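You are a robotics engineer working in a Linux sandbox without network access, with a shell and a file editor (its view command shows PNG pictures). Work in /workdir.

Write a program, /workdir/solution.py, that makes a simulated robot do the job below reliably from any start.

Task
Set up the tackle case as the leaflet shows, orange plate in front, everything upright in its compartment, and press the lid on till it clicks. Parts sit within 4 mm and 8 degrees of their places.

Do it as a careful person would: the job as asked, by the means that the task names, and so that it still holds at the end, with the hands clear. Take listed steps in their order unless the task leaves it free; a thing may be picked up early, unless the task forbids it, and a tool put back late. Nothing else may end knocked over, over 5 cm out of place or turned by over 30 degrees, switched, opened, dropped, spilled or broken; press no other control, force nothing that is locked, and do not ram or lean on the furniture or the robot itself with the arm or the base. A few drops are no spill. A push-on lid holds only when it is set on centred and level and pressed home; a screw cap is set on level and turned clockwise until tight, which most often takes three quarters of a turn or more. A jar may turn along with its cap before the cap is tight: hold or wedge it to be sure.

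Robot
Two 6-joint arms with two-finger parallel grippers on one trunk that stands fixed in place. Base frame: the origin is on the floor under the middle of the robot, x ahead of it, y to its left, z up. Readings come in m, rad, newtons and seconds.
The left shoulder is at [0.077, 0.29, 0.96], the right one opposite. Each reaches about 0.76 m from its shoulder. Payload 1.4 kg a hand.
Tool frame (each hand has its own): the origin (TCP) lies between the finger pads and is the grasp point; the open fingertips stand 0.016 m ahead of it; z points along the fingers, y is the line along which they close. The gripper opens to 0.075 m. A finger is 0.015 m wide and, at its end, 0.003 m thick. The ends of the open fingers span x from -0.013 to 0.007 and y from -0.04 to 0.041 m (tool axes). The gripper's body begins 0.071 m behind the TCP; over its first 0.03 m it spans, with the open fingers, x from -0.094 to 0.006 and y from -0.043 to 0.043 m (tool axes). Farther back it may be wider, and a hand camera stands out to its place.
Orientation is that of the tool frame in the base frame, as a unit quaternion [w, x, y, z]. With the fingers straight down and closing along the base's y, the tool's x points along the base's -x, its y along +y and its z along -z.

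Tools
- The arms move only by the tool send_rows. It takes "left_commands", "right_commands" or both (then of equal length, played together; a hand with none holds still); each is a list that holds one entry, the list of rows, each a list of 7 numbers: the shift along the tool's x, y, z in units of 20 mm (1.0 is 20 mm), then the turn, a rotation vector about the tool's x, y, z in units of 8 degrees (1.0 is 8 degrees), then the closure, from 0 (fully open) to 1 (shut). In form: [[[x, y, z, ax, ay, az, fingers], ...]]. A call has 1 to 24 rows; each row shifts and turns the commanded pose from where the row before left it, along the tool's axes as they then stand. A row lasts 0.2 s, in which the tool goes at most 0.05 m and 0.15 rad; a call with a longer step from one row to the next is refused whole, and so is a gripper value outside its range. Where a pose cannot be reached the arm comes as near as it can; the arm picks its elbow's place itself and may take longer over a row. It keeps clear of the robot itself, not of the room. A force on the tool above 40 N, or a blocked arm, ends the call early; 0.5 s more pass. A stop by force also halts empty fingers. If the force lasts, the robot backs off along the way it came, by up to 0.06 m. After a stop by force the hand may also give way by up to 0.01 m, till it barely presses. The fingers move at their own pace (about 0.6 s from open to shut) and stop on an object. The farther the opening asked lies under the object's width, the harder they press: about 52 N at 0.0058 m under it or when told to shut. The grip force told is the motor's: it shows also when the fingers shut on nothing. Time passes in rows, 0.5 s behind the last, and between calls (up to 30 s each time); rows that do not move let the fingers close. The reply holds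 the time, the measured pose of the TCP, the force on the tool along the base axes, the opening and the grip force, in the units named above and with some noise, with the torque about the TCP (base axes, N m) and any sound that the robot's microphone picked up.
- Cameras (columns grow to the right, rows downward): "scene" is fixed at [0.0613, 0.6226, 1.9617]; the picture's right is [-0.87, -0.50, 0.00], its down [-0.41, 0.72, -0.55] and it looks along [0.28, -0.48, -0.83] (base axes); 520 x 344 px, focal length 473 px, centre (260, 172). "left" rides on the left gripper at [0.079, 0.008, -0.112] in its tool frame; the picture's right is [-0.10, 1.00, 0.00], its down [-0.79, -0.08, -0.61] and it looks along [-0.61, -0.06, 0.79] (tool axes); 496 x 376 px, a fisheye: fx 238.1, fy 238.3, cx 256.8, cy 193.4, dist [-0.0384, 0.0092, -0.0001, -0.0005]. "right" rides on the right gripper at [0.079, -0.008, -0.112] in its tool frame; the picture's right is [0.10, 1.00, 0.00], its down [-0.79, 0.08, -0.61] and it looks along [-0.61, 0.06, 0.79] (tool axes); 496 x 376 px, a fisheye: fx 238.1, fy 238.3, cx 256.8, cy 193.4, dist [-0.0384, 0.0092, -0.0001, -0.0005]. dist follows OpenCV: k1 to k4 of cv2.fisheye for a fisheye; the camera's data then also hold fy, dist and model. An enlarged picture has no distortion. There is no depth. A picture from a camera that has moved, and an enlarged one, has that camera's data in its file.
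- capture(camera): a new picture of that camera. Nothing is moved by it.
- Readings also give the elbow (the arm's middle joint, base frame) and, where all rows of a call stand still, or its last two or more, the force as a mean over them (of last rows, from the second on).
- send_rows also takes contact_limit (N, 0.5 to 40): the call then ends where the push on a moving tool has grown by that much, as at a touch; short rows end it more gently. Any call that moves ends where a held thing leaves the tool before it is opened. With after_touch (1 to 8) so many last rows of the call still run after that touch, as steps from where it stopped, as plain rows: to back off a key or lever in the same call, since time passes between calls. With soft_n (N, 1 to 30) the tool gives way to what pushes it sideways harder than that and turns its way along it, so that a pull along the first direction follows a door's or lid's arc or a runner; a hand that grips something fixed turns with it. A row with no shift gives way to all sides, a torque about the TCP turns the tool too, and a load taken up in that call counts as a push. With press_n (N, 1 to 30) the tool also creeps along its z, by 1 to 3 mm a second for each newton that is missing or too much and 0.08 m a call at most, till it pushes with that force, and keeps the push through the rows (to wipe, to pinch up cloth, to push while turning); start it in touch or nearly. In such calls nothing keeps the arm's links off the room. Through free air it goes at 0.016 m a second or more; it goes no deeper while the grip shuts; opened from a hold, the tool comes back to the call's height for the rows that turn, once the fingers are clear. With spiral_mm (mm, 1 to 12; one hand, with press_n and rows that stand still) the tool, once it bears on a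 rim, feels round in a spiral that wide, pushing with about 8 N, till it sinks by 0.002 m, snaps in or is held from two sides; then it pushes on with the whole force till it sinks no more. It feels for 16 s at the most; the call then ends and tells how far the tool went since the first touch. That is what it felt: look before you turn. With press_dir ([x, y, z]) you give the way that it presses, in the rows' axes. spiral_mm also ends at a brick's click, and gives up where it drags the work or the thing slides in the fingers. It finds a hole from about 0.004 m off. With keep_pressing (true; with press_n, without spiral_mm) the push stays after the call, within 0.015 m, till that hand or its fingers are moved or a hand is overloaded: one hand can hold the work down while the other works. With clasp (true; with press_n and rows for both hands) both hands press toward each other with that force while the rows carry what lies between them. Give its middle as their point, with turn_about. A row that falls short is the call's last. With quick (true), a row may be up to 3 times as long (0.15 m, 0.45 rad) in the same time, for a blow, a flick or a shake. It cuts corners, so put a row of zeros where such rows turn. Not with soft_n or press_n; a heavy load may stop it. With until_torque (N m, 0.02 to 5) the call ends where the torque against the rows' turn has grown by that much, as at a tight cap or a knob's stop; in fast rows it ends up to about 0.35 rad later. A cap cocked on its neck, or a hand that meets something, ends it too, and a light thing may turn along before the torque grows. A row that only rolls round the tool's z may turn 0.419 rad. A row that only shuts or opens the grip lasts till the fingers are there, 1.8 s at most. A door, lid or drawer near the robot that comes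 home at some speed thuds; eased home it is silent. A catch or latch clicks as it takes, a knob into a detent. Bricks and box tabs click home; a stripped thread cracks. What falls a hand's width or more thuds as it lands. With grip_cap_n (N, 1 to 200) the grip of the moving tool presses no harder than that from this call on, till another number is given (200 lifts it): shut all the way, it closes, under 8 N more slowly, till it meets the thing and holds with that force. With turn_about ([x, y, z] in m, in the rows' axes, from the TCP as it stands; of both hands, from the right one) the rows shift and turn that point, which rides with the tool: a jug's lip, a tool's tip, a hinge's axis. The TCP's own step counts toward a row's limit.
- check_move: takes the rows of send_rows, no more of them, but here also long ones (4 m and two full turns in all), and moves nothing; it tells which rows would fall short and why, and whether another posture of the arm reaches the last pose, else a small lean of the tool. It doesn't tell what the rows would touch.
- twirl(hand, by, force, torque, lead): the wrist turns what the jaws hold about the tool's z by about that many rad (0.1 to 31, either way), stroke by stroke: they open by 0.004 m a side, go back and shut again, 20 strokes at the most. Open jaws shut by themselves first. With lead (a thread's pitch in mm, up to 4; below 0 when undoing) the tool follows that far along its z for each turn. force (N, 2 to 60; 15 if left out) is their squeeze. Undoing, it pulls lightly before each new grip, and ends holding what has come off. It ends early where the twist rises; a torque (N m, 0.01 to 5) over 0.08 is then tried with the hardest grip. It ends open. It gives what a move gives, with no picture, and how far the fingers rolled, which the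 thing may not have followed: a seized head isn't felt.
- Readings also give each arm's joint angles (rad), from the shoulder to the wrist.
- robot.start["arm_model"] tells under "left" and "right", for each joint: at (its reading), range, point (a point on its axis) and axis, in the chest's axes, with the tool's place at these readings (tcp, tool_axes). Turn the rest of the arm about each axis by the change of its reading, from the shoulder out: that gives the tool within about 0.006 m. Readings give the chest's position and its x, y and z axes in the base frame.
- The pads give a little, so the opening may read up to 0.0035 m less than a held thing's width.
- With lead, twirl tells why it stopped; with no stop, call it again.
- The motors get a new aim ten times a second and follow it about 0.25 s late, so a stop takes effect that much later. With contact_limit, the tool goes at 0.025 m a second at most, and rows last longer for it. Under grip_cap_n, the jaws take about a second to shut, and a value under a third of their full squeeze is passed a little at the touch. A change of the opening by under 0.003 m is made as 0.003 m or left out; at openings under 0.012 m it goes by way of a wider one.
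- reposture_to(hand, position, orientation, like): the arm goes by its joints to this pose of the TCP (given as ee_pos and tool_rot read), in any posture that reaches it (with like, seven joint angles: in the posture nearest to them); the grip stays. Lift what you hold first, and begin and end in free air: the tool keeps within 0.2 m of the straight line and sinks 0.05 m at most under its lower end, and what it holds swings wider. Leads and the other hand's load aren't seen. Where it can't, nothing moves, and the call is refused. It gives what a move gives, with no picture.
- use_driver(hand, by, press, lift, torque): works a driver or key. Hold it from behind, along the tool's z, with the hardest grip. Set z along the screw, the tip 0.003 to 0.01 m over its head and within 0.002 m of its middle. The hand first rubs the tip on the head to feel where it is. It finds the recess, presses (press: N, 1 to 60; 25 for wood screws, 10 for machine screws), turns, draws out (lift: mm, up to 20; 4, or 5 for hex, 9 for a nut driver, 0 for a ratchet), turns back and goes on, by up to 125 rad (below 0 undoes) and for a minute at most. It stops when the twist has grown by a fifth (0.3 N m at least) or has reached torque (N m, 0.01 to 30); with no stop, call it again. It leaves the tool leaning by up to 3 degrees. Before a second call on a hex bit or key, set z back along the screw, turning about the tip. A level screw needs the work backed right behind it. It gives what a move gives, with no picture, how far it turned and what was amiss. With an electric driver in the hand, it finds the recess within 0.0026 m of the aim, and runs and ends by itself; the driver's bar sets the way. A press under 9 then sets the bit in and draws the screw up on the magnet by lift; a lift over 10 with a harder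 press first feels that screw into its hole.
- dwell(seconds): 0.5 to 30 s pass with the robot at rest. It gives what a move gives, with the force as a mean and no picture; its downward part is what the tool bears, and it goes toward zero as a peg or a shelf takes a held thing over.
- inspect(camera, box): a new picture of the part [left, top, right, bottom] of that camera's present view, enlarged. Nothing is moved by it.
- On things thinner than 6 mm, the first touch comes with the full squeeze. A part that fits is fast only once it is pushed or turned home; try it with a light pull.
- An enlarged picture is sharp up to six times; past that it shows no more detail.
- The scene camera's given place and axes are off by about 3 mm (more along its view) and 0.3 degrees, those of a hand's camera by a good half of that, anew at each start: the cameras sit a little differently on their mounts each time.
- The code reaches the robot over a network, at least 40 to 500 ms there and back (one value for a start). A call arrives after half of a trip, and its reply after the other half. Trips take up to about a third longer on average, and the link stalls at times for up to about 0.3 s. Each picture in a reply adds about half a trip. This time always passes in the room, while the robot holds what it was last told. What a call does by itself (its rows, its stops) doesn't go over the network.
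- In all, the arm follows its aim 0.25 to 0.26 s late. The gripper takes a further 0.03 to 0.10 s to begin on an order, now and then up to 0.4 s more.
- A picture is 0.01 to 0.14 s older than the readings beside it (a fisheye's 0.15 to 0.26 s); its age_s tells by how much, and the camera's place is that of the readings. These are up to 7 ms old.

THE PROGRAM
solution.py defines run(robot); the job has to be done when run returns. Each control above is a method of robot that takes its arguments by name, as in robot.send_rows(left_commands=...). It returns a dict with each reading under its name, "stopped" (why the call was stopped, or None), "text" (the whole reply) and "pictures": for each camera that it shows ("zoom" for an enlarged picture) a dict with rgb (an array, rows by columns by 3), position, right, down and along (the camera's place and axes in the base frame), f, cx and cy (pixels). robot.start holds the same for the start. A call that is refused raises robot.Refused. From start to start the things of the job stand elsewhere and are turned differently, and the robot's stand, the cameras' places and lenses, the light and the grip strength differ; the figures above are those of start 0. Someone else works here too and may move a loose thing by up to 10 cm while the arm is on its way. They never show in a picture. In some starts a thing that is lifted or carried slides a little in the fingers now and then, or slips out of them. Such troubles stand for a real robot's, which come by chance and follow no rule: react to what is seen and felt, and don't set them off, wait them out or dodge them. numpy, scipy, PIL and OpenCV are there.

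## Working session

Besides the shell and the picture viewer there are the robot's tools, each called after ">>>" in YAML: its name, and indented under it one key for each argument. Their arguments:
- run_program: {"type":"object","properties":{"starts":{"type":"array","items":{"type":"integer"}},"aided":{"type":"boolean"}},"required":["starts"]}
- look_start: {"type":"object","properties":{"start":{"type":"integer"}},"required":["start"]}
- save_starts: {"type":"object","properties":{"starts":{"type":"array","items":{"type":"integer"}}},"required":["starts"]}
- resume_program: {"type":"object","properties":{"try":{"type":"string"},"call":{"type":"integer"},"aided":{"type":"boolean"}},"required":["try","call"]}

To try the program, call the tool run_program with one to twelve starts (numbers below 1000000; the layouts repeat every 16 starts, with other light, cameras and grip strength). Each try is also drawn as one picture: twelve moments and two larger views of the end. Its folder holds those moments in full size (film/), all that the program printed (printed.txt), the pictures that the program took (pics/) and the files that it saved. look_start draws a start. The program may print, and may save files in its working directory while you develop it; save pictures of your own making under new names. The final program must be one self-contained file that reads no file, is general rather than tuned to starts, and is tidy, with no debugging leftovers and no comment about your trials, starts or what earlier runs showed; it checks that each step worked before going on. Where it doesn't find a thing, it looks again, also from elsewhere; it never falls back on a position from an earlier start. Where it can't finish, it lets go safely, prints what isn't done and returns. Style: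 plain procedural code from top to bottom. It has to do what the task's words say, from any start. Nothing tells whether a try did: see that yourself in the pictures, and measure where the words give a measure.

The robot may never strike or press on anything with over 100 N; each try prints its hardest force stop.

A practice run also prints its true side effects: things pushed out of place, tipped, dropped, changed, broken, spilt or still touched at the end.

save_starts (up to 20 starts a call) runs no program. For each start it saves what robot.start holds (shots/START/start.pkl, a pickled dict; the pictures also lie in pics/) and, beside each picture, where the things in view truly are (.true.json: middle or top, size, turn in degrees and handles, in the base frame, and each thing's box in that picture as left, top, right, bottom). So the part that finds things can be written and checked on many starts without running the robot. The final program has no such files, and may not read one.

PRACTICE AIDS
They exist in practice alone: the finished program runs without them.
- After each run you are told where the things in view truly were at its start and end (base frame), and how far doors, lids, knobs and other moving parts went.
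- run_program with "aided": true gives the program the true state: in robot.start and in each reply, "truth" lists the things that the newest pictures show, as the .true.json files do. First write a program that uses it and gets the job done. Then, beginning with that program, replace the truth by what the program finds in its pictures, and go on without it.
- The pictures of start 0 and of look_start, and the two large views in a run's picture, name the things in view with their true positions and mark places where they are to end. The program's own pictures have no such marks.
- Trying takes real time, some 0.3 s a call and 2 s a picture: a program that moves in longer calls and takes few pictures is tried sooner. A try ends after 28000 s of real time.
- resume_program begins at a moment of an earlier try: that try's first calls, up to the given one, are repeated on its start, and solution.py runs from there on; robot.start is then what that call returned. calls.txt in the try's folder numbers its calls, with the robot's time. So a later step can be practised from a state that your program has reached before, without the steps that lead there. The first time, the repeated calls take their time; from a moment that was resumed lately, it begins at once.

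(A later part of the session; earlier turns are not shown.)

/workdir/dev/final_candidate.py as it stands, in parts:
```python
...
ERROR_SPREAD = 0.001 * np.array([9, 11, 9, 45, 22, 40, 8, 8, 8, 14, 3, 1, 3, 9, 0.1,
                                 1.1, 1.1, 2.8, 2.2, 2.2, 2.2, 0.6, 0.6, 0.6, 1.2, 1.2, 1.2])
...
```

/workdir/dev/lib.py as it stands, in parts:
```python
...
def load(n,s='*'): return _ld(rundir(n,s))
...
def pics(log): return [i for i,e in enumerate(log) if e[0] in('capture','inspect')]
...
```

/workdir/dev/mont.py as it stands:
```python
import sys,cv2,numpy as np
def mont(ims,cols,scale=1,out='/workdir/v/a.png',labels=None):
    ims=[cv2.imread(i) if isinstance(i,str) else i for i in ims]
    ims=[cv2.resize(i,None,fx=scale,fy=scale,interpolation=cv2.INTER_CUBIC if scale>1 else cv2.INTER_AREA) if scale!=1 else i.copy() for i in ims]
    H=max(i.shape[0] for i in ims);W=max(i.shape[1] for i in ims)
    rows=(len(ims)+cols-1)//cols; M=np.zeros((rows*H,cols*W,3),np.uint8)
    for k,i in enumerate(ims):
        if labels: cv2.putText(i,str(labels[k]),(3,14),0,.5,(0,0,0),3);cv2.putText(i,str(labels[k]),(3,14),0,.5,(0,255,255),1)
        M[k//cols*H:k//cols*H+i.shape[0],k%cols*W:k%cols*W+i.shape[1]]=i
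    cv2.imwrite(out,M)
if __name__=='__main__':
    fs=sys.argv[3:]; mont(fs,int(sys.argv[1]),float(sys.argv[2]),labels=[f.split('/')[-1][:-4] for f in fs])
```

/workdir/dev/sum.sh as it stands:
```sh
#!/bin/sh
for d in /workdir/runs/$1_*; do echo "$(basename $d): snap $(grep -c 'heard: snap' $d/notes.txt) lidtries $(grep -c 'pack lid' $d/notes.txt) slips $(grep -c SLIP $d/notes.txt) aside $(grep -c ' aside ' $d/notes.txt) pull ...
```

>>> run_program:
  starts: [179,180,181,182,183,184,185,194,196,199,200]

```text
start 179: the program ran to its end; ended at 1353 s after 788 calls; force stops 0; side effects: none; picture: runs/073_start179/film.png
truly, at the start (base frame, m): tackle case middle [0.569, -0.124, 0.761], turned -87.0 degrees; divider middle [0.337, -0.305, 0.766], turned -76.0 degrees; divider middle [0.346, -0.34, 0.766], turned -76.0 degrees; divider middle [0.355, -0.375, 0.766], turned -76.0 degrees; divider middle [0.364, -0.41, 0.766], turned -76.0 degrees; divider middle [0.372, -0.445, 0.766], turned -76.0 degrees; divider middle [0.381, -0.48, 0.766], turned -76.0 degrees; gold jigging lure middle [0.404, -0.073, 0.748], turned 125.0 degrees; teal jigging lure middle [0.347, 0.108, 0.748], turned 177.0 degrees; green bait pot middle [0.424, 0.009, 0.752], turned -102.0 degrees; blue line spool middle [0.551, 0.256, 0.749], turned 94.0 degrees; blue line spool middle [0.412, -0.172, 0.749], turned -170.0 degrees; black bait pot middle [0.311, 0.184, 0.752], turned -89.0 degrees; yellow bobber middle [0.515, 0.127, 0.757], turned -99.0 degrees; pink depth weight middle [0.709, 0.181, 0.755], turned 81.0 degrees; purple depth weight middle [0.368, 0.243, 0.755], turned -59.0 degrees
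truly, at the end (base frame, m): tackle case middle [0.437, -0.076, 0.761], turned -91.0 degrees; divider middle [0.377, -0.076, 0.762], turned -91.0 degrees; divider middle [0.376, -0.143, 0.762], turned -91.0 degrees; divider middle [0.378, -0.007, 0.762], turned -91.0 degrees; divider middle [0.437, -0.145, 0.762], turned -91.0 degrees; divider middle [0.439, -0.008, 0.762], turned -91.0 degrees; divider middle [0.499, -0.078, 0.762], turned -91.0 degrees; gold jigging lure middle [0.502, -0.008, 0.752], turned -91.0 degrees; teal jigging lure middle [0.498, -0.147, 0.752], turned -91.0 degrees; green bait pot middle [0.442, 0.026, 0.756], turned -78.0 degrees; blue line spool middle [0.437, -0.107, 0.753], turned 92.0 degrees; blue line spool middle [0.438, -0.045, 0.753], turned 173.0 degrees; black bait pot middle [0.436, -0.179, 0.756], turned -150.0 degrees; red bobber middle [0.381, 0.027, 0.761], turned -136.0 degrees; yellow bobber middle [0.379, -0.041, 0.761], turned -85.0 degrees; pink depth weight middle [0.377, -0.109, 0.759], turned -130.0 degrees

start 180: the program ran to its end; ended at 1453 s after 963 calls; force stops 0; side effects: none; picture: runs/073_start180/film.png
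truly, at the start (base frame, m): tackle case middle [0.607, 0.048, 0.761], turned -89.0 degrees; divider middle [0.463, -0.227, 0.766], turned -88.0 degrees; divider middle [0.464, -0.263, 0.766], turned -88.0 degrees; divider middle [0.465, -0.299, 0.766], turned -88.0 degrees; divider middle [0.467, -0.335, 0.766], turned -88.0 degrees; divider middle [0.468, -0.37, 0.766], turned -88.0 degrees; divider middle [0.469, -0.406, 0.766], turned -88.0 degrees; gold jigging lure middle [0.692, 0.259, 0.748], turned 73.0 degrees; teal jigging lure middle [0.47, 0.366, 0.748], turned -129.0 degrees; green bait pot middle [0.435, 0.211, 0.752], turned 50.0 degrees; blue line spool middle [0.707, 0.486, 0.749], turned 67.0 degrees; blue line spool middle [0.435, -0.095, 0.749], turned 62.0 degrees; black bait pot middle [0.782, 0.318, 0.752], turned 156.0 degrees; red bobber middle [0.54, 0.265, 0.757], turned -66.0 degrees; yellow bobber middle [0.756, 0.389, 0.757], turned 6.0 degrees; pink depth weight middle [0.553, 0.338, 0.755], turned -39.0 degrees
truly, at the end (base frame, m): tackle case middle [0.463, 0.058, 0.761], turned -81.0 degrees; divider middle [0.393, 0.115, 0.762], turned -81.0 degrees; divider middle [0.404, 0.048, 0.762], turned -81.0 degrees; divider middle [0.415, -0.02, 0.762], turned -80.0 degrees; divider middle [0.475, -0.01, 0.762], turned -81.0 degrees; divider middle [0.453, 0.125, 0.762], turned -80.0 degrees; divider middle [0.524, 0.068, 0.762], turned -81.0 degrees; gold jigging lure middle [0.513, 0.134, 0.752], turned -81.0 degrees; teal jigging lure middle [0.536, -0.001, 0.752], turned -80.0 degrees; green bait pot middle [0.446, 0.159, 0.756], turned 59.0 degrees; blue line spool middle [0.471, 0.026, 0.753], turned 29.0 degrees;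 blue line spool middle [0.458, 0.089, 0.753], turned 63.0 degrees; black bait pot middle [0.481, -0.044, 0.756], turned 134.0 degrees; red bobber middle [0.387, 0.15, 0.761], turned -57.0 degrees; yellow bobber middle [0.398, 0.082, 0.761], turned 105.0 degrees; pink depth weight middle [0.409, 0.015, 0.759], turned -25.0 degrees

start 181: the program ran to its end; ended at 1737 s after 991 calls; force stops 0; side effects: none; picture: runs/073_start181/film.png
truly, at the start (base frame, m): tackle case middle [0.55, -0.027, 0.761], turned -93.0 degrees; divider middle [0.37, -0.3, 0.766], turned -90.0 degrees; divider middle [0.37, -0.336, 0.766], turned -90.0 degrees; divider middle [0.37, -0.372, 0.766], turned -90.0 degrees; divider middle [0.37, -0.408, 0.766], turned -90.0 degrees; divider middle [0.37, -0.444, 0.766], turned -90.0 degrees; divider middle [0.37, -0.48, 0.766], turned -90.0 degrees; gold jigging lure middle [0.732, 0.192, 0.748], turned 174.0 degrees; teal jigging lure middle [0.373, 0.132, 0.748], turned -150.0 degrees; green bait pot middle [0.4, 0.018, 0.752], turned -116.0 degrees; blue line spool middle [0.43, 0.359, 0.749], turned -168.0 degrees; blue line spool middle [0.362, -0.198, 0.749], turned -180.0 degrees; black bait pot middle [0.518, 0.335, 0.752], turned -29.0 degrees; red bobber middle [0.308, -0.359, 0.757], turned 5.0 degrees; yellow bobber middle [0.551, 0.241, 0.757], turned -88.0 degrees; pink depth weight middle [0.607, 0.185, 0.755], turned 61.0 degrees
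truly, at the end (base frame, m): tackle case middle [0.442, -0.012, 0.761], turned -89.0 degrees; divider middle [0.504, -0.011, 0.762], turned -89.0 degrees; divider middle [0.383, -0.082, 0.762], turned -89.0 degrees; divider middle [0.382, 0.056, 0.762], turned -89.0 degrees; divider middle [0.442, 0.057, 0.762], turned -89.0 degrees; divider middle [0.382, -0.012, 0.762], turned -89.0 degrees; divider middle [0.445, -0.081, 0.762], turned -89.0 degrees; gold jigging lure middle [0.503, 0.058, 0.752], turned -90.0 degrees; teal jigging lure middle [0.505, -0.08, 0.752], turned -89.0 degrees; green bait pot middle [0.44, 0.092, 0.756], turned -161.0 degrees; blue line spool middle [0.442, 0.02, 0.753], turned -106.0 degrees; blue line spool middle [0.444, -0.044, 0.753], turned 121.0 degrees; black bait pot middle [0.443, -0.114, 0.756], turned -28.0 degrees; red bobber middle [0.381, 0.092, 0.761], turned 97.0 degrees; yellow bobber middle [0.382, 0.022, 0.761], turned -72.0 degrees; pink depth weight middle [0.382, -0.047, 0.759], turned 62.0 degrees

start 182: the program ran to its end; ended at 1398 s after 906 calls; force stops 0; side effects: none; picture: runs/073_start182/film.png
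truly, at the start (base frame, m): tackle case middle [0.544, -0.104, 0.761], turned -90.0 degrees; divider middle [0.345, -0.329, 0.766], turned -84.0 degrees; divider middle [0.348, -0.365, 0.766], turned -84.0 degrees; divider middle [0.352, -0.401, 0.766], turned -84.0 degrees; divider middle [0.356, -0.437, 0.766], turned -84.0 degrees; divider middle [0.359, -0.472, 0.766], turned -84.0 degrees; divider middle [0.363, -0.508, 0.766], turned -84.0 degrees; gold jigging lure middle [0.581, 0.333, 0.748], turned 44.0 degrees; teal jigging lure middle [0.399, -0.065, 0.748], turned 83.0 degrees; green bait pot middle [0.59, 0.155, 0.752], turned -113.0 degrees; blue line spool middle [0.414, 0.18, 0.749], turned 137.0 degrees; blue line spool middle [0.31, -0.238, 0.749], turned 169.0 degrees; black bait pot middle [0.406, -0.179, 0.752], turned -73.0 degrees; red bobber middle [0.366, 0.11, 0.757], turned -96.0 degrees; yellow bobber middle [0.393, 0.042, 0.757], turned -89.0 degrees; pink depth weight middle [0.734, 0.142, 0.755], turned -55.0 degrees
truly, at the end (base frame, m): tackle case middle [0.446, -0.07, 0.761], turned -90.0 degrees; divider middle [0.387, -0.071, 0.762], turned -90.0 degrees; divider middle [0.387, -0.138, 0.762], turned -90.0 degrees; divider middle [0.387, -0.002, 0.762], turned -90.0 degrees; divider middle [0.447, -0.138, 0.762], turned -90.0 degrees; divider middle [0.509, -0.071, 0.762], turned -90.0 degrees; divider middle [0.447, -0.002, 0.762], turned -90.0 degrees; gold jigging lure middle [0.509, -0.004, 0.752], turned -90.0 degrees; teal jigging lure middle [0.509, -0.139, 0.752], turned -90.0 degrees; green bait pot middle [0.447, 0.033, 0.756], turned -97.0 degrees; blue line spool middle [0.448, -0.039, 0.753], turned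 152.0 degrees; blue line spool middle [0.447, -0.102, 0.753], turned 64.0 degrees; black bait pot middle [0.446, -0.174, 0.756], turned -88.0 degrees; red bobber middle [0.387, 0.033, 0.761], turned -156.0 degrees; yellow bobber middle [0.387, -0.037, 0.761], turned -60.0 degrees; pink depth weight middle [0.385, -0.104, 0.759], turned -12.0 degrees

start 183: the program ran to its end; ended at 1711 s after 989 calls; force stops 0; side effects: none; picture: runs/073_start183/film.png
truly, at the start (base frame, m): tackle case middle [0.662, 0.055, 0.761], turned -91.0 degrees; divider middle [0.492, -0.081, 0.766], turned -93.0 degrees; divider middle [0.49, -0.117, 0.766], turned -93.0 degrees; divider middle [0.488, -0.153, 0.766], turned -93.0 degrees; divider middle [0.486, -0.189, 0.766], turned -93.0 degrees; divider middle [0.484, -0.225, 0.766], turned -93.0 degrees; divider middle [0.482, -0.26, 0.766], turned -93.0 degrees; gold jigging lure middle [0.649, 0.415, 0.748], turned -112.0 degrees; teal jigging lure middle [0.491, 0.403, 0.748], turned -75.0 degrees; green bait pot middle [0.468, 0.246, 0.752], turned -30.0 degrees; blue line spool middle [0.644, 0.301, 0.749], turned -180.0 degrees; blue line spool middle [0.474, 0.18, 0.749], turned 92.0 degrees; black bait pot middle [0.426, 0.101, 0.752], turned -119.0 degrees; red bobber middle [0.531, 0.048, 0.757], turned -87.0 degrees; yellow bobber middle [0.473, 0.021, 0.757], turned 137.0 degrees; pink depth weight middle [0.757, 0.36, 0.755], turned -11.0 degrees
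truly, at the end (base frame, m): tackle case middle [0.481, 0.102, 0.761], turned -87.0 degrees; divider middle [0.543, 0.105, 0.762], turned -87.0 degrees; divider middle [0.48, 0.17, 0.762], turned -87.0 degrees; divider middle [0.486, 0.033, 0.762], turned -87.0 degrees; divider middle [0.422, 0.099, 0.762], turned -87.0 degrees; divider middle [0.424, 0.031, 0.762], turned -87.0 degrees; divider middle [0.418, 0.167, 0.762], turned -87.0 degrees; gold jigging lure middle [0.541, 0.172, 0.752], turned -88.0 degrees; teal jigging lure middle [0.547, 0.035, 0.752], turned -88.0 degrees; green bait pot middle [0.477, 0.205, 0.756], turned -28.0 degrees; blue line spool middle [0.482, 0.071, 0.753], turned -177.0 degrees; blue line spool middle [0.481, 0.134, 0.753], turned 111.0 degrees; black bait pot middle [0.486, -0.001, 0.756], turned -87.0 degrees; red bobber middle [0.416, 0.203, 0.761], turned -84.0 degrees; yellow bobber middle [0.419, 0.134, 0.761], turned 124.0 degrees; pink depth weight middle [0.422, 0.066, 0.759], turned -9.0 degrees

start 184: the program ran to its end; ended at 1354 s after 887 calls; force stops 0; side effects: none; picture: runs/073_start184/film.png
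truly, at the start (base frame, m): tackle case middle [0.574, 0.047, 0.761], turned -86.0 degrees; divider middle [0.423, -0.224, 0.766], turned -90.0 degrees; divider middle [0.423, -0.26, 0.766], turned -90.0 degrees; divider middle [0.423, -0.296, 0.766], turned -90.0 degrees; divider middle [0.422, -0.332, 0.766], turned -90.0 degrees; divider middle [0.422, -0.368, 0.766], turned -90.0 degrees; divider middle [0.422, -0.404, 0.766], turned -90.0 degrees; gold jigging lure middle [0.726, 0.476, 0.748], turned 139.0 degrees; teal jigging lure middle [0.387, 0.246, 0.748], turned 72.0 degrees; green bait pot middle [0.42, 0.076, 0.752], turned 112.0 degrees; blue line spool middle [0.699, 0.288, 0.749], turned 148.0 degrees; blue line spool middle [0.423, -0.069, 0.749], turned 157.0 degrees; black bait pot middle [0.503, 0.402, 0.752], turned -4.0 degrees; red bobber middle [0.445, -0.162, 0.757], turned -60.0 degrees; yellow bobber middle [0.427, 0.367, 0.757], turned -153.0 degrees; pink depth weight middle [0.716, 0.153, 0.755], turned 18.0 degrees
truly, at the end (base frame, m): tackle case middle [0.43, 0.037, 0.761], turned -90.0 degrees; divider middle [0.37, -0.032, 0.762], turned -90.0 degrees; divider middle [0.492, 0.037, 0.762], turned -90.0 degrees; divider middle [0.431, -0.032, 0.762], turned -90.0 degrees; divider middle [0.431, 0.105, 0.762], turned -90.0 degrees; divider middle [0.37, 0.036, 0.762], turned -90.0 degrees; divider middle [0.371, 0.105, 0.762], turned -90.0 degrees; gold jigging lure middle [0.492, 0.104, 0.752], turned -89.0 degrees; teal jigging lure middle [0.492, -0.034, 0.752], turned -90.0 degrees; green bait pot middle [0.432, 0.14, 0.756], turned 141.0 degrees; blue line spool middle [0.431, 0.005, 0.753], turned 164.0 degrees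; blue line spool middle [0.431, 0.069, 0.753], turned 130.0 degrees; black bait pot middle [0.43, -0.066, 0.756], turned -4.0 degrees; red bobber middle [0.371, 0.14, 0.761], turned -151.0 degrees; yellow bobber middle [0.37, 0.07, 0.761], turned -153.0 degrees; pink depth weight middle [0.37, 0.002, 0.759], turned 33.0 degrees

start 185: the program ran to its end; ended at 1584 s after 870 calls; force stops 0; side effects: none; picture: runs/073_start185/film.png
truly, at the start (base frame, m): tackle case middle [0.563, -0.063, 0.761], turned 98.0 degrees; divider middle [0.428, -0.272, 0.766], turned -94.0 degrees; divider middle [0.425, -0.308, 0.766], turned -94.0 degrees; divider middle [0.422, -0.344, 0.766], turned -94.0 degrees; divider middle [0.42, -0.38, 0.766], turned -94.0 degrees; divider middle [0.417, -0.416, 0.766], turned -94.0 degrees; divider middle [0.414, -0.452, 0.766], turned -94.0 degrees; gold jigging lure middle [0.729, 0.24, 0.748], turned -27.0 degrees; teal jigging lure middle [0.612, 0.133, 0.748], turned 178.0 degrees; green bait pot middle [0.581, 0.321, 0.752], turned 98.0 degrees; blue line spool middle [0.444, 0.367, 0.749], turned 95.0 degrees; blue line spool middle [0.387, -0.121, 0.749], turned 88.0 degrees; black bait pot middle [0.595, 0.201, 0.752], turned 66.0 degrees; red bobber middle [0.384, -0.008, 0.757], turned 1.0 degrees; yellow bobber middle [0.503, 0.212, 0.757], turned 87.0 degrees; pink depth weight middle [0.453, 0.144, 0.755], turned 19.0 degrees
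truly, at the end (base frame, m): tackle case middle [0.434, 0.021, 0.761], turned -91.0 degrees; divider middle [0.497, 0.02, 0.762], turned -91.0 degrees; divider middle [0.375, 0.023, 0.762], turned -91.0 degrees; divider middle [0.437, 0.089, 0.762], turned -91.0 degrees; divider middle [0.377, 0.091, 0.762], turned -91.0 degrees; divider middle [0.434, -0.047, 0.762], turned -91.0 degrees; divider middle [0.373, -0.046, 0.762], turned -91.0 degrees; gold jigging lure middle [0.496, 0.089, 0.752], turned -92.0 degrees; teal jigging lure middle [0.496, -0.049, 0.752], turned -89.0 degrees; green bait pot middle [0.437, 0.125, 0.756], turned 96.0 degrees; blue line spool middle [0.437, 0.053, 0.753], turned 78.0 degrees; blue line spool middle [0.434, -0.011, 0.753], turned 57.0 degrees; black bait pot middle [0.432, -0.084, 0.756], turned 79.0 degrees; red bobber middle [0.377, 0.126, 0.761], turned 44.0 degrees; yellow bobber middle [0.376, 0.057, 0.761], turned 101.0 degrees; pink depth weight middle [0.374, -0.012, 0.759], turned 47.0 degrees

start 194: the program ran to its end; ended at 790 s after 417 calls; force stops 0; side effects: none; picture: runs/073_start194/film.png
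truly, at the start (base frame, m): tackle case middle [0.616, 0.066, 0.761], turned 79.0 degrees; divider middle [0.381, -0.216, 0.766], turned -91.0 degrees; divider middle [0.381, -0.252, 0.766], turned -91.0 degrees; divider middle [0.381, -0.288, 0.766], turned -91.0 degrees; divider middle [0.381, -0.324, 0.766], turned -91.0 degrees; divider middle [0.38, -0.36, 0.766], turned -91.0 degrees; divider middle [0.38, -0.396, 0.766], turned -91.0 degrees; gold jigging lure middle [0.385, 0.222, 0.748], turned 55.0 degrees; teal jigging lure middle [0.596, 0.436, 0.748], turned 96.0 degrees; green bait pot middle [0.508, 0.334, 0.752], turned 43.0 degrees; blue line spool middle [0.595, 0.349, 0.749], turned -36.0 degrees; blue line spool middle [0.443, -0.081, 0.749], turned -113.0 degrees; black bait pot middle [0.42, 0.314, 0.752], turned 3.0 degrees; red bobber middle [0.397, 0.059, 0.757], turned -71.0 degrees; yellow bobber middle [0.454, 0.215, 0.757], turned 148.0 degrees; pink depth weight middle [0.773, 0.246, 0.755], turned -65.0 degrees
truly, at the end (base frame, m): tackle case middle [0.433, 0.068, 0.761], turned -88.0 degrees; divider middle [0.403, -0.145, 0.758], turned -94.0 degrees; divider middle [0.381, -0.253, 0.766], turned -91.0 degrees; divider middle [0.381, -0.289, 0.766], turned -91.0 degrees; divider middle [0.381, -0.325, 0.766], turned -91.0 degrees; divider middle [0.38, -0.361, 0.766], turned -91.0 degrees; divider middle [0.38, -0.397, 0.766], turned -91.0 degrees; teal jigging lure middle [0.596, 0.436, 0.748], turned 96.0 degrees; green bait pot middle [0.508, 0.334, 0.752], turned 43.0 degrees; blue line spool middle [0.595, 0.349, 0.749], turned -36.0 degrees; blue line spool middle [0.482, -0.174, 0.749], turned -128.0 degrees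; black bait pot middle [0.42, 0.314, 0.752], turned 3.0 degrees; red bobber middle [0.485, 0.425, 0.757], turned -11.0 degrees; yellow bobber middle [0.397, 0.517, 0.757], turned -168.0 degrees; pink depth weight middle [0.773, 0.246, 0.755], turned -65.0 degrees; purple depth weight middle [0.396, 0.427, 0.755], turned -91.0 degrees
Stopped: a divider does not go into its slot. Not in place: divider, divider, divider, divider, divider, divider, gold lure, teal lure, green pot, spool, spool, black pot, red bobber, yellow bobber, pink weight, purple weight, lid

start 196: the program ran to its end; ended at 1343 s after 803 calls; force stops 0; side effects: none; picture: runs/073_start196/film.png
truly, at the start (base frame, m): tackle case middle [0.607, 0.048, 0.761], turned -89.0 degrees; divider middle [0.463, -0.227, 0.766], turned -88.0 degrees; divider middle [0.464, -0.263, 0.766], turned -88.0 degrees; divider middle [0.465, -0.299, 0.766], turned -88.0 degrees; divider middle [0.467, -0.335, 0.766], turned -88.0 degrees; divider middle [0.468, -0.371, 0.766], turned -88.0 degrees; divider middle [0.469, -0.407, 0.766], turned -88.0 degrees; gold jigging lure middle [0.692, 0.258, 0.748], turned 73.0 degrees; teal jigging lure middle [0.471, 0.366, 0.748], turned -129.0 degrees; green bait pot middle [0.435, 0.211, 0.752], turned 50.0 degrees; blue line spool middle [0.708, 0.486, 0.749], turned 67.0 degrees; blue line spool middle [0.435, -0.095, 0.749], turned 62.0 degrees; black bait pot middle [0.782, 0.318, 0.752], turned 156.0 degrees; red bobber middle [0.54, 0.265, 0.757], turned -66.0 degrees; yellow bobber middle [0.756, 0.389, 0.757], turned 6.0 degrees; pink depth weight middle [0.553, 0.338, 0.755], turned -39.0 degrees
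truly, at the end (base frame, m): tackle case middle [0.465, 0.054, 0.761], turned -81.0 degrees; divider middle [0.407, 0.045, 0.762], turned -81.0 degrees; divider middle [0.456, 0.122, 0.762], turned -81.0 degrees; divider middle [0.526, 0.064, 0.762], turned -81.0 degrees; divider middle [0.417, -0.022, 0.762], turned -81.0 degrees; divider middle [0.476, -0.013, 0.762], turned -81.0 degrees; divider middle [0.396, 0.113, 0.762], turned -81.0 degrees; gold jigging lure middle [0.516, 0.131, 0.752], turned -82.0 degrees; teal jigging lure middle [0.538, -0.005, 0.752], turned -79.0 degrees; green bait pot middle [0.45, 0.157, 0.756], turned 73.0 degrees; blue line spool middle [0.472, 0.022, 0.753], turned 76.0 degrees; blue line spool middle [0.46, 0.085, 0.753], turned 50.0 degrees; black bait pot middle [0.481, -0.049, 0.756], turned 120.0 degrees; red bobber middle [0.391, 0.147, 0.761], turned -58.0 degrees; yellow bobber middle [0.402, 0.079, 0.761], turned -15.0 degrees; pink depth weight middle [0.41, 0.01, 0.759], turned -31.0 degrees

start 199: the program ran to its end; ended at 1467 s after 978 calls; force stops 0; side effects: none; picture: runs/073_start199/film.png
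truly, at the start (base frame, m): tackle case middle [0.662, 0.055, 0.761], turned -91.0 degrees; divider middle [0.492, -0.081, 0.766], turned -93.0 degrees; divider middle [0.49, -0.117, 0.766], turned -93.0 degrees; divider middle [0.488, -0.153, 0.766], turned -93.0 degrees; divider middle [0.486, -0.189, 0.766], turned -93.0 degrees; divider middle [0.484, -0.225, 0.766], turned -93.0 degrees; divider middle [0.482, -0.26, 0.766], turned -93.0 degrees; gold jigging lure middle [0.649, 0.415, 0.748], turned -112.0 degrees; teal jigging lure middle [0.491, 0.403, 0.748], turned -75.0 degrees; green bait pot middle [0.468, 0.246, 0.752], turned -30.0 degrees; blue line spool middle [0.644, 0.301, 0.749], turned -180.0 degrees; blue line spool middle [0.474, 0.18, 0.749], turned 92.0 degrees; black bait pot middle [0.426, 0.101, 0.752], turned -119.0 degrees; red bobber middle [0.531, 0.048, 0.757], turned -87.0 degrees; yellow bobber middle [0.473, 0.021, 0.757], turned 137.0 degrees; pink depth weight middle [0.757, 0.36, 0.755], turned -11.0 degrees
truly, at the end (base frame, m): tackle case middle [0.482, 0.103, 0.761], turned -88.0 degrees; divider middle [0.544, 0.106, 0.762], turned -88.0 degrees; divider middle [0.481, 0.171, 0.762], turned -88.0 degrees; divider middle [0.486, 0.035, 0.762], turned -88.0 degrees; divider middle [0.42, 0.169, 0.762], turned -87.0 degrees; divider middle [0.425, 0.032, 0.762], turned -88.0 degrees; divider middle [0.422, 0.1, 0.762], turned -88.0 degrees; gold jigging lure middle [0.54, 0.173, 0.752], turned -88.0 degrees; teal jigging lure middle [0.547, 0.035, 0.752], turned -87.0 degrees; green bait pot middle [0.48, 0.205, 0.756], turned -29.0 degrees; blue line spool middle [0.486, 0.072, 0.753], turned -179.0 degrees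; blue line spool middle [0.483, 0.134, 0.753], turned 108.0 degrees; black bait pot middle [0.487, 0.0, 0.756], turned -134.0 degrees; red bobber middle [0.418, 0.204, 0.761], turned -85.0 degrees; yellow bobber middle [0.421, 0.135, 0.761], turned 124.0 degrees; pink depth weight middle [0.423, 0.066, 0.759], turned -76.0 degrees

start 200: the program ran to its end; ended at 1537 s after 818 calls; force stops 0; side effects: none; picture: runs/073_start200/film.png
truly, at the start (base frame, m): tackle case middle [0.574, 0.047, 0.761], turned -86.0 degrees; divider middle [0.423, -0.224, 0.766], turned -90.0 degrees; divider middle [0.423, -0.26, 0.766], turned -90.0 degrees; divider middle [0.422, -0.296, 0.766], turned -90.0 degrees; divider middle [0.422, -0.332, 0.766], turned -90.0 degrees; divider middle [0.422, -0.368, 0.766], turned -90.0 degrees; divider middle [0.422, -0.404, 0.766], turned -90.0 degrees; gold jigging lure middle [0.726, 0.476, 0.748], turned 139.0 degrees; teal jigging lure middle [0.387, 0.245, 0.748], turned 72.0 degrees; green bait pot middle [0.42, 0.076, 0.752], turned 112.0 degrees; blue line spool middle [0.699, 0.288, 0.749], turned 148.0 degrees; blue line spool middle [0.422, -0.069, 0.749], turned 157.0 degrees; black bait pot middle [0.503, 0.402, 0.752], turned -4.0 degrees; red bobber middle [0.445, -0.162, 0.757], turned -60.0 degrees; yellow bobber middle [0.427, 0.367, 0.757], turned -153.0 degrees; pink depth weight middle [0.716, 0.153, 0.755], turned 18.0 degrees
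truly, at the end (base frame, m): tackle case middle [0.433, 0.037, 0.761], turned -89.0 degrees; divider middle [0.375, -0.033, 0.762], turned -88.0 degrees; divider middle [0.373, 0.036, 0.762], turned -89.0 degrees; divider middle [0.433, 0.106, 0.762], turned -89.0 degrees; divider middle [0.372, 0.105, 0.762], turned -89.0 degrees; divider middle [0.436, -0.031, 0.762], turned -89.0 degrees; divider middle [0.496, 0.039, 0.762], turned -89.0 degrees; gold jigging lure middle [0.493, 0.106, 0.752], turned -89.0 degrees; teal jigging lure middle [0.496, -0.031, 0.752], turned -89.0 degrees; green bait pot middle [0.432, 0.14, 0.756], turned 158.0 degrees; blue line spool middle [0.437, 0.005, 0.753], turned 120.0 degrees; blue line spool middle [0.434, 0.068, 0.753], turned 131.0 degrees; black bait pot middle [0.437, -0.066, 0.756], turned -3.0 degrees; red bobber middle [0.37, 0.138, 0.761], turned -74.0 degrees; yellow bobber middle [0.373, 0.07, 0.761], turned -152.0 degrees; pink depth weight middle [0.373, 0.001, 0.759], turned 19.0 degrees
```

```bash
cd /workdir; dev/sum.sh 073; head -4 runs/073_start194/notes.txt | cut -c1-140; awk '/pack divider/{f=1} f' runs/073_start194/notes.txt | head -60 | cut -c1-140
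```

```text
073_start179: snap 1 lidtries 1 slips 0 aside 5 pull 0 packs 18 stops 0 moved 0 heard:       1 heard: snap 
073_start180: snap 1 lidtries 2 slips 0 aside 8 pull 0 packs 28 stops 0 moved 0 heard:       1 heard: snap 
073_start181: snap 1 lidtries 2 slips 2 aside 5 pull 0 packs 22 stops 2 moved 0 heard:       1 heard: snap 
073_start182: snap 1 lidtries 3 slips 0 aside 7 pull 0 packs 23 stops 0 moved 0 heard:       1 heard: snap 
073_start183: snap 1 lidtries 4 slips 0 aside 11 pull 1 packs 25 stops 0 moved 0 heard:       1 heard: snap 
073_start184: snap 1 lidtries 1 slips 0 aside 7 pull 0 packs 21 stops 0 moved 0 heard:       1 heard: snap 
073_start185: snap 1 lidtries 2 slips 0 aside 6 pull 0 packs 19 stops 0 moved 0 heard:       1 heard: snap 
073_start194: snap 0 lidtries 0 slips 0 aside 5 pull 0 packs 2 stops 0 moved 0 heard: 
073_start196: snap 1 lidtries 1 slips 0 aside 7 pull 0 packs 22 stops 1 moved 0 heard:       1 heard: snap 
073_start199: snap 1 lidtries 4 slips 0 aside 13 pull 2 packs 24 stops 1 moved 0 heard:       1 heard: snap 
073_start200: snap 1 lidtries 1 slips 0 aside 6 pull 0 packs 22 stops 0 moved 0 heard:       1 heard: snap 
13 calibrated [0.5 8.2]
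24 calibrated [3.3 1.4]
67 missing [] 17 6 0.326
67 stand [0.6 0.1 3. ] [0.43  0.065 0.   ]
261 pack divider ('right', array([ 0.376, -0.215]), np.float64(0.6), 30)
266 measure 0.78 1 0.9
269 measure 0.79 1 0.83
269 pack divider ('right', array([ 0.368, -0.215]), np.float64(0.8), 30)
273 measure 0.71 1 0.78
276 measure 0.79 1 0.86
279 sunk [ 0.4 -0.2 -0.4 -0.7  6.5 -3.5]
280 width 0.0014
291 measure 0.59 0.8 0.74
291 watched [-1.6 -0.  -1.8 -0.  -5.5  0. ]
294 slot [  0.3   0.7  36.6  -3.1 -55.1  -2.2]
295 slot [ -0.1   0.9  35.9  -2.1 -53.5  -1.4]
296 slot [  3.4   3.7  35.9   9.1 -28.8  -0.7]
305 measure 0.59 0.78 0.75
305 watched [ 0.9 -0.   0.2 -0.   7.6 -0. ]
308 slot [  1.1   1.   36.4   4.8 -53.8   1.7]
309 slot [ -0.6   0.6  35.7   2.8 -45.8   3.5]
310 slot [  2.5   4.2  35.6   9.7 -27.3   5.5]
319 measure 0.62 0.78 0.74
319 watched [-0.4 -0.  -0.2 -0.  -2.9  0. ]
322 slot [  0.1  -0.6  35.4  -5.6 -53.2   1.8]
323 slot [  0.6   0.1  35.1  -2.9 -54.9   1.6]
324 slot [  2.7   2.1  35.2   6.4 -27.7   3.2]
333 measure 0.53 0.79 0.75
333 watched [ 0.3 -0.   0.2 -0.   5.4 -0. ]
336 slot [  0.7   0.5  35.9  -1.5 -55.    3.8]
337 slot [  0.5   0.4  35.3  -2.1 -54.1   3.9]
338 slot [  2.8   3.5  35.5   5.1 -28.5   6.6]
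347 measure 0.64 0.78 0.76
347 watched [ 0.6 -0.   0.  -0.  -5.8 -0. ]
350 slot [  0.9   2.2  40.    1.9 -63.3  -5. ]
351 slot [ -0.7   1.9  36.2   3.5 -53.4  -2.9]
352 slot [  3.9   4.1  35.8  10.3 -32.6  -4.4]
361 measure 0.57 0.78 0.76
361 watched [-0.1  0.  -0.2 -0.   5.5 -0. ]
370 slot [  3.7   1.9  38.5   9.9 -62.4  -3.4]
371 slot [  0.8   1.3  35.8  11.7 -54.3  -0.2]
372 slot [  3.5   4.3  35.4   6.8 -31.1   1.2]
381 measure 0.52 0.78 0.76
381 watched [ 0.336  0.     0.035 -0.    -0.772 -0.   ]
384 slot [ -0.4  -2.5  35.7  -6.7 -48.   -0.1]
385 slot [ -0.7  -1.7  35.4  -3.7 -46.    0.8]
386 slot [  3.2   1.6  35.4   8.6 -29.6   1.5]
395 measure 0.55 0.78 0.78
395 watched [ 0.9 -0.   0.1 -0.   2.6 -0. ]
400 slot [  0.8   2.5  36.3   1.3 -51.6   1.1]
401 slot [  0.7   2.7  35.7   1.3 -50.2   1.6]
402 slot [  3.9   5.8  35.7   8.1 -29.7   3.7]
405 measure 0.71 0.51 0.97
405 grip [ 0.2  0.9 -0.2 -0.5  0.5 50.4]
411 laid [-0.7 -0.   0.6 -3.3 -0.5 -4.5]
414 up 0.02 [ -6.9  -1.2 -16.2]
```

```bash
cd /workdir/dev; cat lib.py | head -60; python3 - <<'E'
from lib import *
st,log=load('73','194')
print([i+1 for i in pics(log)])
for i in pics(log):
    s=log[i][3]
    if s and (i<70 or i%5==0): print(i+1,log[i][1].get('camera'),s['state'][54:57].round(4), (s['state'][:27]/ERROR_SPREAD).round(1)[[0,1,2,3,4,5,6,7,8,9,10,12,13]],(s['state'][27:54]/ERROR_SPREAD).round(1)[[0,1,2,3,4,5,6,7,8,9,10,12,13]])
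E
```

```text
import sys,glob,pickle,json,time
sys.path.insert(0,'/workdir/dev')
for _f in sorted(glob.glob('/workdir/src/[a-z]_*.py')): exec(compile(open(_f).read(),_f,'exec'))
from mont import mont
def note(*a): pass
ALL={s.name:s for s in [*KINDS.values(),*FALLEN,CROSSWISE_DIVIDER,*WAISTS.values()]}
ALL.update({k.split(',')[0].replace('85','90').replace('84','90').replace('116','105'):v for k,v in list(ALL.items())})
np.set_printoptions(precision=3,suppress=True,linewidth=220)
def rundir(n,s='*'): return glob.glob(f'/workdir/runs/{int(n):03d}_start{s}')[0]
def _ld(d):
    st,log=pickle.load(open(d+'/log.pkl','rb'))
    if len(st.get('pictures') or {})<3 or 'arm_model' not in st:
        first=min(glob.glob('/workdir/runs/*_start'+d.split('start')[1]+'/log.pkl')); st=pickle.load(open(first,'rb'))[0]
    return st,log
def load(n,s='*'): return _ld(rundir(n,s))
def world_at(st,entry):
    w=begin(SimpleNamespace(start=st)); s=entry[3]; w.state=s['state'].copy() if len(s['state'])==57 else w.state
    for a,d in zip(w.arms,s['arms']): a.__dict__.update(d); a.link=a.q-BACKLASH*a.way
    if 'spread' in s: w.spread=s['spread'].astype(float)
    if 'world' in entry[2]:
        d=pickle.loads(entry[2]['world']); w.things=[SimpleNamespace(sort=ALL[n],pose=T,doubt=1,merit=1) for n,T in d['things']]
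        for p,f in zip(w.places,d['filled']): p.filled=f
        for a,h in zip(w.arms,d['held']): a.held=h and SimpleNamespace(sort=ALL[h[0]],pose=h[1])
    return w
def view_at(st,entry):
    w=world_at(st,entry); p=dict(list(entry[2]['pictures'].values())[0]); p['rgb']=cv2.imdecode(p['rgb'],1)
    arm=w.arms[entry[1]['camera']=='right']
    w.robot=SimpleNamespace(capture=lambda **k:{'pictures':{arm.hand:p}},inspect=lambda **k:{'pictures':{'zoom':p}})
    return w,snap(w,arm,None if entry[0]=='capture' else np.array([.5,0,0]))
def pics(log): return [i for i,e in enumerate(log) if e[0] in('capture','inspect')]
def bgr(v): return v.rgb[...,::-1].copy()
def dots(im,uv,c=(0,0,255),r=0):
    for u,v in np.asarray(uv).reshape(-1,2):
        if abs(u)<5000 and abs(v)<5000: cv2.circle(im,(int(u),int(v)),r,c,-1)
    return im
def logs(n): return [(int(d.split('start')[1]),*_ld(d)) for d in sorted(glob.glob(f'/workdir/runs/{int(n):03d}_*'))]
def truth(s): return json.load(open(glob.glob(f'/workdir/shots/{s%16}/pics/*scene*.true.json')[0]))['things']

def replay(w,entry):
    """view of a logged picture inside an existing world w"""
    p=dict(list(entry[2]['pictures'].values())[0]); p['rgb']=cv2.imdecode(p['rgb'],1); h=int(entry[1]['camera']=='right'); arm=w.arms[h]; d=entry[3]['arms'][h]
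    note_posture(w,arm,d['q'],forward(arm,d['q'])); arm.way=d['way']; arm.link=arm.q-BACKLASH*arm.way; arm.width=d['width']
    w.robot=SimpleNamespace(capture=lambda **k:{'pictures':{arm.hand:p}},inspect=lambda **k:{'pictures':{'zoom':p}})
    return snap(w,arm,None if entry[0]=='capture' else np.array([.5,0,0]))
def scatter(x,y,c,xr,yr,gx,gy,W=260,H=220):
    im=np.full((H,W,3),255,np.uint8); f=lambda a,b:(int((a-xr[0])/(xr[1]-xr[0])*W),int(H-(b-yr[0])/(yr[1]-yr[0])*H))
    for g in np.arange(np.ceil(xr[0]/gx)*gx,xr[1],gx): cv2.line(im,f(g,yr[0]),f(g,yr[1]),(120,)*3 if abs(g)<1e-9 else (220,)*3)
    for g in np.arange(np.ceil(yr[0]/gy)*gy,yr[1],gy): cv2.line(im,f(xr[0],g),f(xr[1],g),(120,)*3 if abs(g)<1e-9 else (220,)*3)
    C=cv2.applyColorMap((255*(c-np.min(c))/(np.ptp(c)+1e-9)).astype(np.uint8)[:,None],cv2.COLORMAP_JET)[:,0]
    for a,b,k in zip(x,y,C): cv2.circle(im,f(a,b),1,tuple(int(v) for v in k),-1)
    cv2.rectangle(im,(0,0),(W-1,H-1),(0,0,0)); return im
_h=open('/workdir/dev/hooks.py').read(); exec(_h[_h.index('def true_case'):])
def ck(n,s,c=None):
    d=rundir(n,s); c=c or max(int(f.split('ck')[-1][:-4]) for f in glob.glob(d+'/ck*.pkl'))
    class U(pickle.Unpickler):
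        def persistent_load(s,k): return None if k=='robot' else ALL[k]
    return U(open(f'{d}/ck{c}.pkl','rb')).load()
[6, 7, 9, 11, 13, 17, 18, 20, 22, 24, 28, 30, 32, 34, 36, 38, 40, 42, 44, 46, 48, 50, 52, 54, 56, 58, 61, 63, 65, 67, 71, 72, 75, 82, 84, 95, 99, 100, 103, 110, 112, 123, 127, 128, 131, 138, 140, 151, 154, 155, 158, 167, 169, 180, 183, 184, 187, 195, 197, 208, 213, 228, 231, 244, 251, 261, 265, 266, 269, 272, 273, 276, 283, 289, 290, 291, 299, 303, 304, 305, 313, 317, 318, 319, 327, 331, 332, 333, 341, 345, 346, 347, 355, 359, 360, 361, 375, 379, 380, 381, 389, 393, 394, 395, 405]
6 left [0. 0. 0.] [0. 0. 0. 0. 0. 0. 0. 0. 0. 0. 0. 0. 0.] [0. 0. 0. 0. 0. 0. 0. 0. 0. 0. 0. 0. 0.]
7 left [0. 0. 0.] [0. 0. 0. 0. 0. 0. 0. 0. 0. 0. 0. 0. 0.] [0. 0. 0. 0. 0. 0. 0. 0. 0. 0. 0. 0. 0.]
9 left [ 0.615  0.068 -0.214] [-0.  -0.2 -0.1 -0.  -1.5  0.8 -0.1 -0.  -0.  -0.  -0.   0.2 -0.5] [0. 0. 0. 0. 0. 0. 0. 0. 0. 0. 0. 0. 0.]
11 left [ 0.615  0.076 -0.177] [-0.  -0.5 -0.4  0.2 -2.  -0.1 -0.2 -0.1 -0.  -0.  -0.  -0.2 -0.7] [0. 0. 0. 0. 0. 0. 0. 0. 0. 0. 0. 0. 0.]
13 left [ 0.615  0.075 -0.182] [-0.1 -0.4 -0.4  0.2 -1.9  0.  -0.1 -0.1 -0.  -0.  -0.  -0.1 -0.8] [0. 0. 0. 0. 0. 0. 0. 0. 0. 0. 0. 0. 0.]
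17 right [ 0.616  0.075 -0.178] [-0.  -0.2 -0.4  0.2 -1.9 -0.1 -0.2 -0.1  0.1 -0.  -0.   0.4 -0.9] [0. 0. 0. 0. 0. 0. 0. 0. 0. 0. 0. 0. 0.]
18 right [ 0.616  0.075 -0.178] [-0.  -0.2 -0.4  0.2 -1.9 -0.1 -0.2 -0.1  0.1 -0.  -0.   0.4 -0.9] [0. 0. 0. 0. 0. 0. 0. 0. 0. 0. 0. 0. 0.]
20 right [ 0.615  0.07  -0.183] [-0.7 -0.1 -0.4  0.2 -1.9 -0.1 -0.1 -0.1  0.1 -0.  -0.6  0.4 -0.9] [ 0.6 -0.2 -0.2 -0.   0.8 -0.5 -0.1 -0.  -0.   0.   0.6 -0.2 -0.5]
22 right [ 0.614  0.069 -0.182] [-0.7 -0.1 -0.5  0.2 -1.9 -0.1 -0.1 -0.1  0.1 -0.2 -0.8  0.4 -0.8] [ 0.6 -0.2  0.   0.1  0.8 -0.4 -0.3 -0.   0.   0.2  0.8 -0.2 -0.8]
24 right [ 0.613  0.069 -0.183] [-0.7 -0.1 -0.5  0.2 -1.9 -0.1 -0.1 -0.1  0.1 -0.2 -0.8  0.4 -0.9] [ 0.6 -0.3  0.1  0.1  0.8 -0.4 -0.4 -0.   0.   0.2  0.8 -0.1 -0.9]
28 left [ 0.612  0.069 -0.186] [-1.  -0.2 -0.4  0.2 -1.9 -0.1 -0.2 -0.1  0.1 -0.2 -0.6  0.4 -1. ] [ 0.9 -0.4  0.2  0.2  0.9 -0.3 -0.3  0.2  0.1  0.2  0.6  0.1 -1.1]
30 left [ 0.612  0.069 -0.185] [-1.  -0.2 -0.4  0.2 -1.8 -0.1 -0.   0.1  0.1 -0.1 -0.4  0.6 -1.2] [ 1.  -0.4  0.2  0.2  0.9 -0.3 -0.3  0.2  0.1  0.1  0.4  0.1 -1.1]
32 left [0.612 0.069 2.957] [-1.  -0.3 -0.4  0.2 -1.8 -0.1 -0.1  0.1  0.2 -0.1 -0.4  0.6 -1. ] [ 1.  -0.4  0.2  0.2  0.9 -0.3 -0.3  0.2  0.1  0.1  0.4  0.1 -1.1]
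34 left [0.612 0.069 2.956] [-1.  -0.4 -0.6  0.3 -1.8 -0.1 -0.1  0.   0.2 -0.1 -0.4  0.7 -1.1] [ 1.  -0.5  0.2  0.2  0.9 -0.3 -0.3  0.2  0.1  0.1  0.4  0.1 -1.1]
36 left [0.611 0.069 2.957] [-1.1 -0.6 -0.3  0.3 -1.8 -0.1 -0.6  0.1  0.2 -0.1 -0.4  0.8 -1.2] [ 1.1 -0.6  0.2  0.2  0.8 -0.3 -0.2  0.2  0.1  0.1  0.4  0.1 -1.1]
38 left [0.611 0.069 2.955] [-0.9 -0.1 -0.   0.3 -1.7 -0.1 -0.3  0.2  0.2 -0.1 -0.6  0.2 -2.3] [ 1.  -0.7  0.1  0.3  0.8 -0.2 -0.2  0.2  0.1  0.1  0.6  0.1 -1.2]
40 right [0.611 0.069 2.955] [-0.8  0.1  0.1  0.3 -1.7 -0.1 -0.7  0.2  0.1 -0.1 -0.7 -0.3 -2.4] [ 1.  -0.7  0.1  0.3  0.8 -0.2 -0.2  0.2  0.1  0.1  0.7  0.1 -1.2]
42 right [0.611 0.069 2.955] [-0.8  0.1  0.1  0.3 -1.7 -0.1 -0.7  0.2  0.1 -0.1 -0.7 -0.3 -2.4] [ 1.  -0.7  0.   0.3  0.8 -0.2 -0.1  0.2  0.2  0.1  0.7 -0.  -1.2]
44 right [0.611 0.069 2.956] [-0.8  0.1  0.2  0.3 -1.7 -0.1 -0.7  0.2  0.1 -0.1 -0.7 -0.3 -2.4] [ 1.  -0.5 -0.1  0.3  0.8 -0.2 -0.3  0.2  0.2  0.1  0.7 -0.1 -1.2]
46 right [0.611 0.069 2.955] [-0.8  0.1  0.1  0.3 -1.7 -0.1 -0.7  0.2  0.1 -0.1 -0.7 -0.3 -2.4] [ 1.  -0.4 -0.1  0.3  0.8 -0.2 -0.3  0.2  0.2  0.1  0.7 -0.1 -1.6]
48 left [0.611 0.069 2.955] [-0.8  0.1  0.1  0.3 -1.7 -0.1 -0.7  0.2  0.1 -0.1 -0.7 -0.3 -2.4] [ 1.  -0.6 -0.   0.3  0.8 -0.2 -0.4  0.3  0.2  0.1  0.7 -0.2 -1.3]
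50 left [0.611 0.069 2.954] [-0.8  0.1  0.2  0.3 -1.7 -0.1 -0.8  0.1  0.1 -0.1 -0.8 -0.2 -2.4] [ 0.9 -0.6  0.   0.3  0.8 -0.2 -0.4  0.3  0.2  0.1  0.8 -0.2 -1.3]
52 left [0.611 0.069 2.954] [-0.8  0.1  0.3  0.3 -1.7 -0.  -0.7  0.2  0.1 -0.1 -0.8 -0.4 -2.4] [ 0.9 -0.6  0.   0.3  0.8 -0.2 -0.4  0.3  0.2  0.1  0.8 -0.2 -1.3]
54 left [0.611 0.069 2.954] [-0.8  0.1  0.3  0.3 -1.7 -0.  -0.7  0.2  0.1 -0.1 -0.8 -0.4 -2.4] [ 0.9 -0.6  0.   0.3  0.8 -0.2 -0.4  0.3  0.2  0.1  0.8 -0.2 -1.3]
56 left [0.611 0.069 2.954] [-0.7  0.1  0.2  0.3 -1.7 -0.  -0.6  0.3  0.1 -0.1 -0.8 -0.4 -2.5] [ 0.9 -0.6  0.   0.3  0.8 -0.2 -0.4  0.3  0.2  0.1  0.8 -0.2 -1.3]
58 left [0.61  0.069 2.954] [-0.8 -0.   0.3  0.3 -1.7 -0.  -0.5  0.3  0.1 -0.1 -0.8 -0.5 -2.5] [ 0.9 -0.6 -0.   0.3  0.8 -0.2 -0.4  0.2  0.2  0.1  0.8 -0.2 -1.4]
61 right [0.61  0.069 2.954] [-0.8 -0.   0.3  0.3 -1.7 -0.  -0.5  0.3  0.1 -0.1 -0.8 -0.5 -2.5] [ 0.9 -0.6 -0.   0.3  0.8 -0.2 -0.4  0.2  0.2  0.1  0.8 -0.2 -1.4]
63 right [0.611 0.069 2.954] [-0.7 -0.   0.3  0.3 -1.7 -0.  -0.5  0.3  0.1 -0.1 -0.9 -0.5 -2.5] [ 0.9 -0.6  0.   0.3  0.8 -0.2 -0.5  0.1  0.1  0.1  0.9 -0.2 -1.4]
65 right [0.611 0.069 2.954] [-0.7 -0.   0.3  0.3 -1.7 -0.  -0.5  0.3  0.1 -0.1 -0.9 -0.5 -2.5] [ 0.9 -0.6  0.   0.3  0.8 -0.2 -0.5  0.1  0.1  0.1  0.9 -0.2 -1.4]
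67 right [0.611 0.069 2.954] [-0.7 -0.   0.3  0.3 -1.7 -0.  -0.5  0.3  0.1 -0.1 -0.9 -0.5 -2.5] [ 0.9 -0.6  0.   0.3  0.8 -0.2 -0.5  0.1  0.1  0.1  0.9 -0.2 -1.4]
71 left [0.611 0.069 2.954] [-0.7 -0.   0.3  0.3 -1.7 -0.  -0.5  0.3  0.1 -0.1 -0.9 -0.5 -2.5] [ 0.9 -0.6  0.2  0.3  0.8 -0.2 -0.5  0.   0.   0.1  0.9 -0.1 -1.4]
131 left [0.611 0.069 2.955] [-0.7 -0.   0.5  0.3 -1.7 -0.  -0.5  0.2  0.2 -0.1 -0.9 -0.6 -2.5] [ 0.9 -0.6  0.2  0.3  0.8 -0.2 -0.5 -0.1 -0.   0.1  0.9  0.  -1.4]
151 left [0.611 0.069 2.955] [-0.7 -0.   0.5  0.3 -1.7 -0.  -0.5  0.2  0.2 -0.1 -0.9 -0.6 -2.5] [ 0.9 -0.6  0.2  0.3  0.8 -0.2 -0.5 -0.1 -0.   0.1  0.9  0.  -1.4]
231 left [0.39  0.044 1.064] [-0.7 -0.1  0.4  0.3 -1.7 -0.1 -0.2 -0.1 -0.1 -0.1 -0.9 -0.8 -2.5] [ 0.9 -0.6  0.2  0.3  0.8 -0.2 -0.5 -0.1 -0.   0.1  0.9  0.  -1.4]
251 right [0.429 0.071 0.058] [-0.7 -0.1  0.5  0.3 -1.7 -0.  -0.2 -0.4 -0.2 -0.1 -0.9 -0.6 -2.4] [ 0.9 -0.6  0.2  0.3  0.8 -0.2 -0.5 -0.1 -0.   0.1  0.9  0.  -1.4]
261 right [0.431 0.07  0.033] [-0.8 -0.2  0.5  0.3 -1.7 -0.  -0.2 -0.4 -0.2 -0.1 -0.9 -0.6 -2.4] [ 1.  -0.6  0.2  0.3  0.8 -0.2 -0.5 -0.1 -0.   0.1  0.8  0.2 -1.4]
266 right [0.43  0.07  0.032] [-0.8 -0.1  0.5  0.3 -1.7 -0.1 -0.2 -0.4 -0.2 -0.1 -0.8 -0.6 -2.4] [ 1.  -0.5  0.1  0.3  0.8 -0.2 -0.5 -0.2 -0.1  0.1  0.8  0.2 -1.4]
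276 right [0.43  0.07  0.032] [-0.8 -0.1  0.5  0.3 -1.7 -0.1 -0.2 -0.4 -0.2 -0.1 -0.8 -0.6 -2.4] [ 1.  -0.4  0.1  0.3  0.8 -0.2 -0.4 -0.2 -0.1  0.1  0.8  0.2 -1.4]
291 left [0.43  0.069 0.032] [-0.8  0.1  0.5  0.3 -1.7 -0.1 -0.5 -0.4 -0.1 -0.1 -0.7 -0.6 -2.4] [ 1.  -0.4  0.1  0.3  0.8 -0.2 -0.4 -0.2 -0.1  0.1  0.7  0.2 -1.4]
331 right [0.431 0.07  0.033] [-0.8  0.1  0.5  0.3 -1.7 -0.1 -0.5 -0.4 -0.1 -0.1 -0.7 -0.6 -2.3] [ 1.  -0.4  0.1  0.3  0.8 -0.2 -0.4 -0.2 -0.2  0.1  0.7  0.2 -1.4]
341 right [0.431 0.07  0.033] [-0.7  0.1  0.5  0.3 -1.7 -0.1 -0.5 -0.4 -0.1 -0.1 -0.7 -0.6 -2.3] [ 1.  -0.4  0.   0.3  0.8 -0.2 -0.4 -0.2 -0.2  0.1  0.7  0.2 -1.4]
346 left [0.431 0.07  0.033] [-0.7  0.1  0.5  0.3 -1.7 -0.1 -0.5 -0.4 -0.1 -0.1 -0.7 -0.6 -2.3] [ 1.  -0.4  0.   0.3  0.8 -0.2 -0.4 -0.2 -0.2  0.1  0.7  0.2 -1.4]
361 left [0.431 0.07  0.034] [-0.7  0.1  0.5  0.3 -1.7 -0.1 -0.5 -0.5 -0.1 -0.1 -0.7 -0.6 -2.3] [ 1.  -0.5  0.   0.3  0.8 -0.2 -0.4 -0.2 -0.2  0.1  0.7  0.2 -1.4]
381 left [0.431 0.07  0.034] [-0.7  0.1  0.5  0.3 -1.7 -0.1 -0.5 -0.5 -0.1 -0.1 -0.7 -0.6 -2.3] [ 1.  -0.5 -0.   0.3  0.8 -0.2 -0.4 -0.2 -0.2  0.1  0.7  0.2 -1.4]
```

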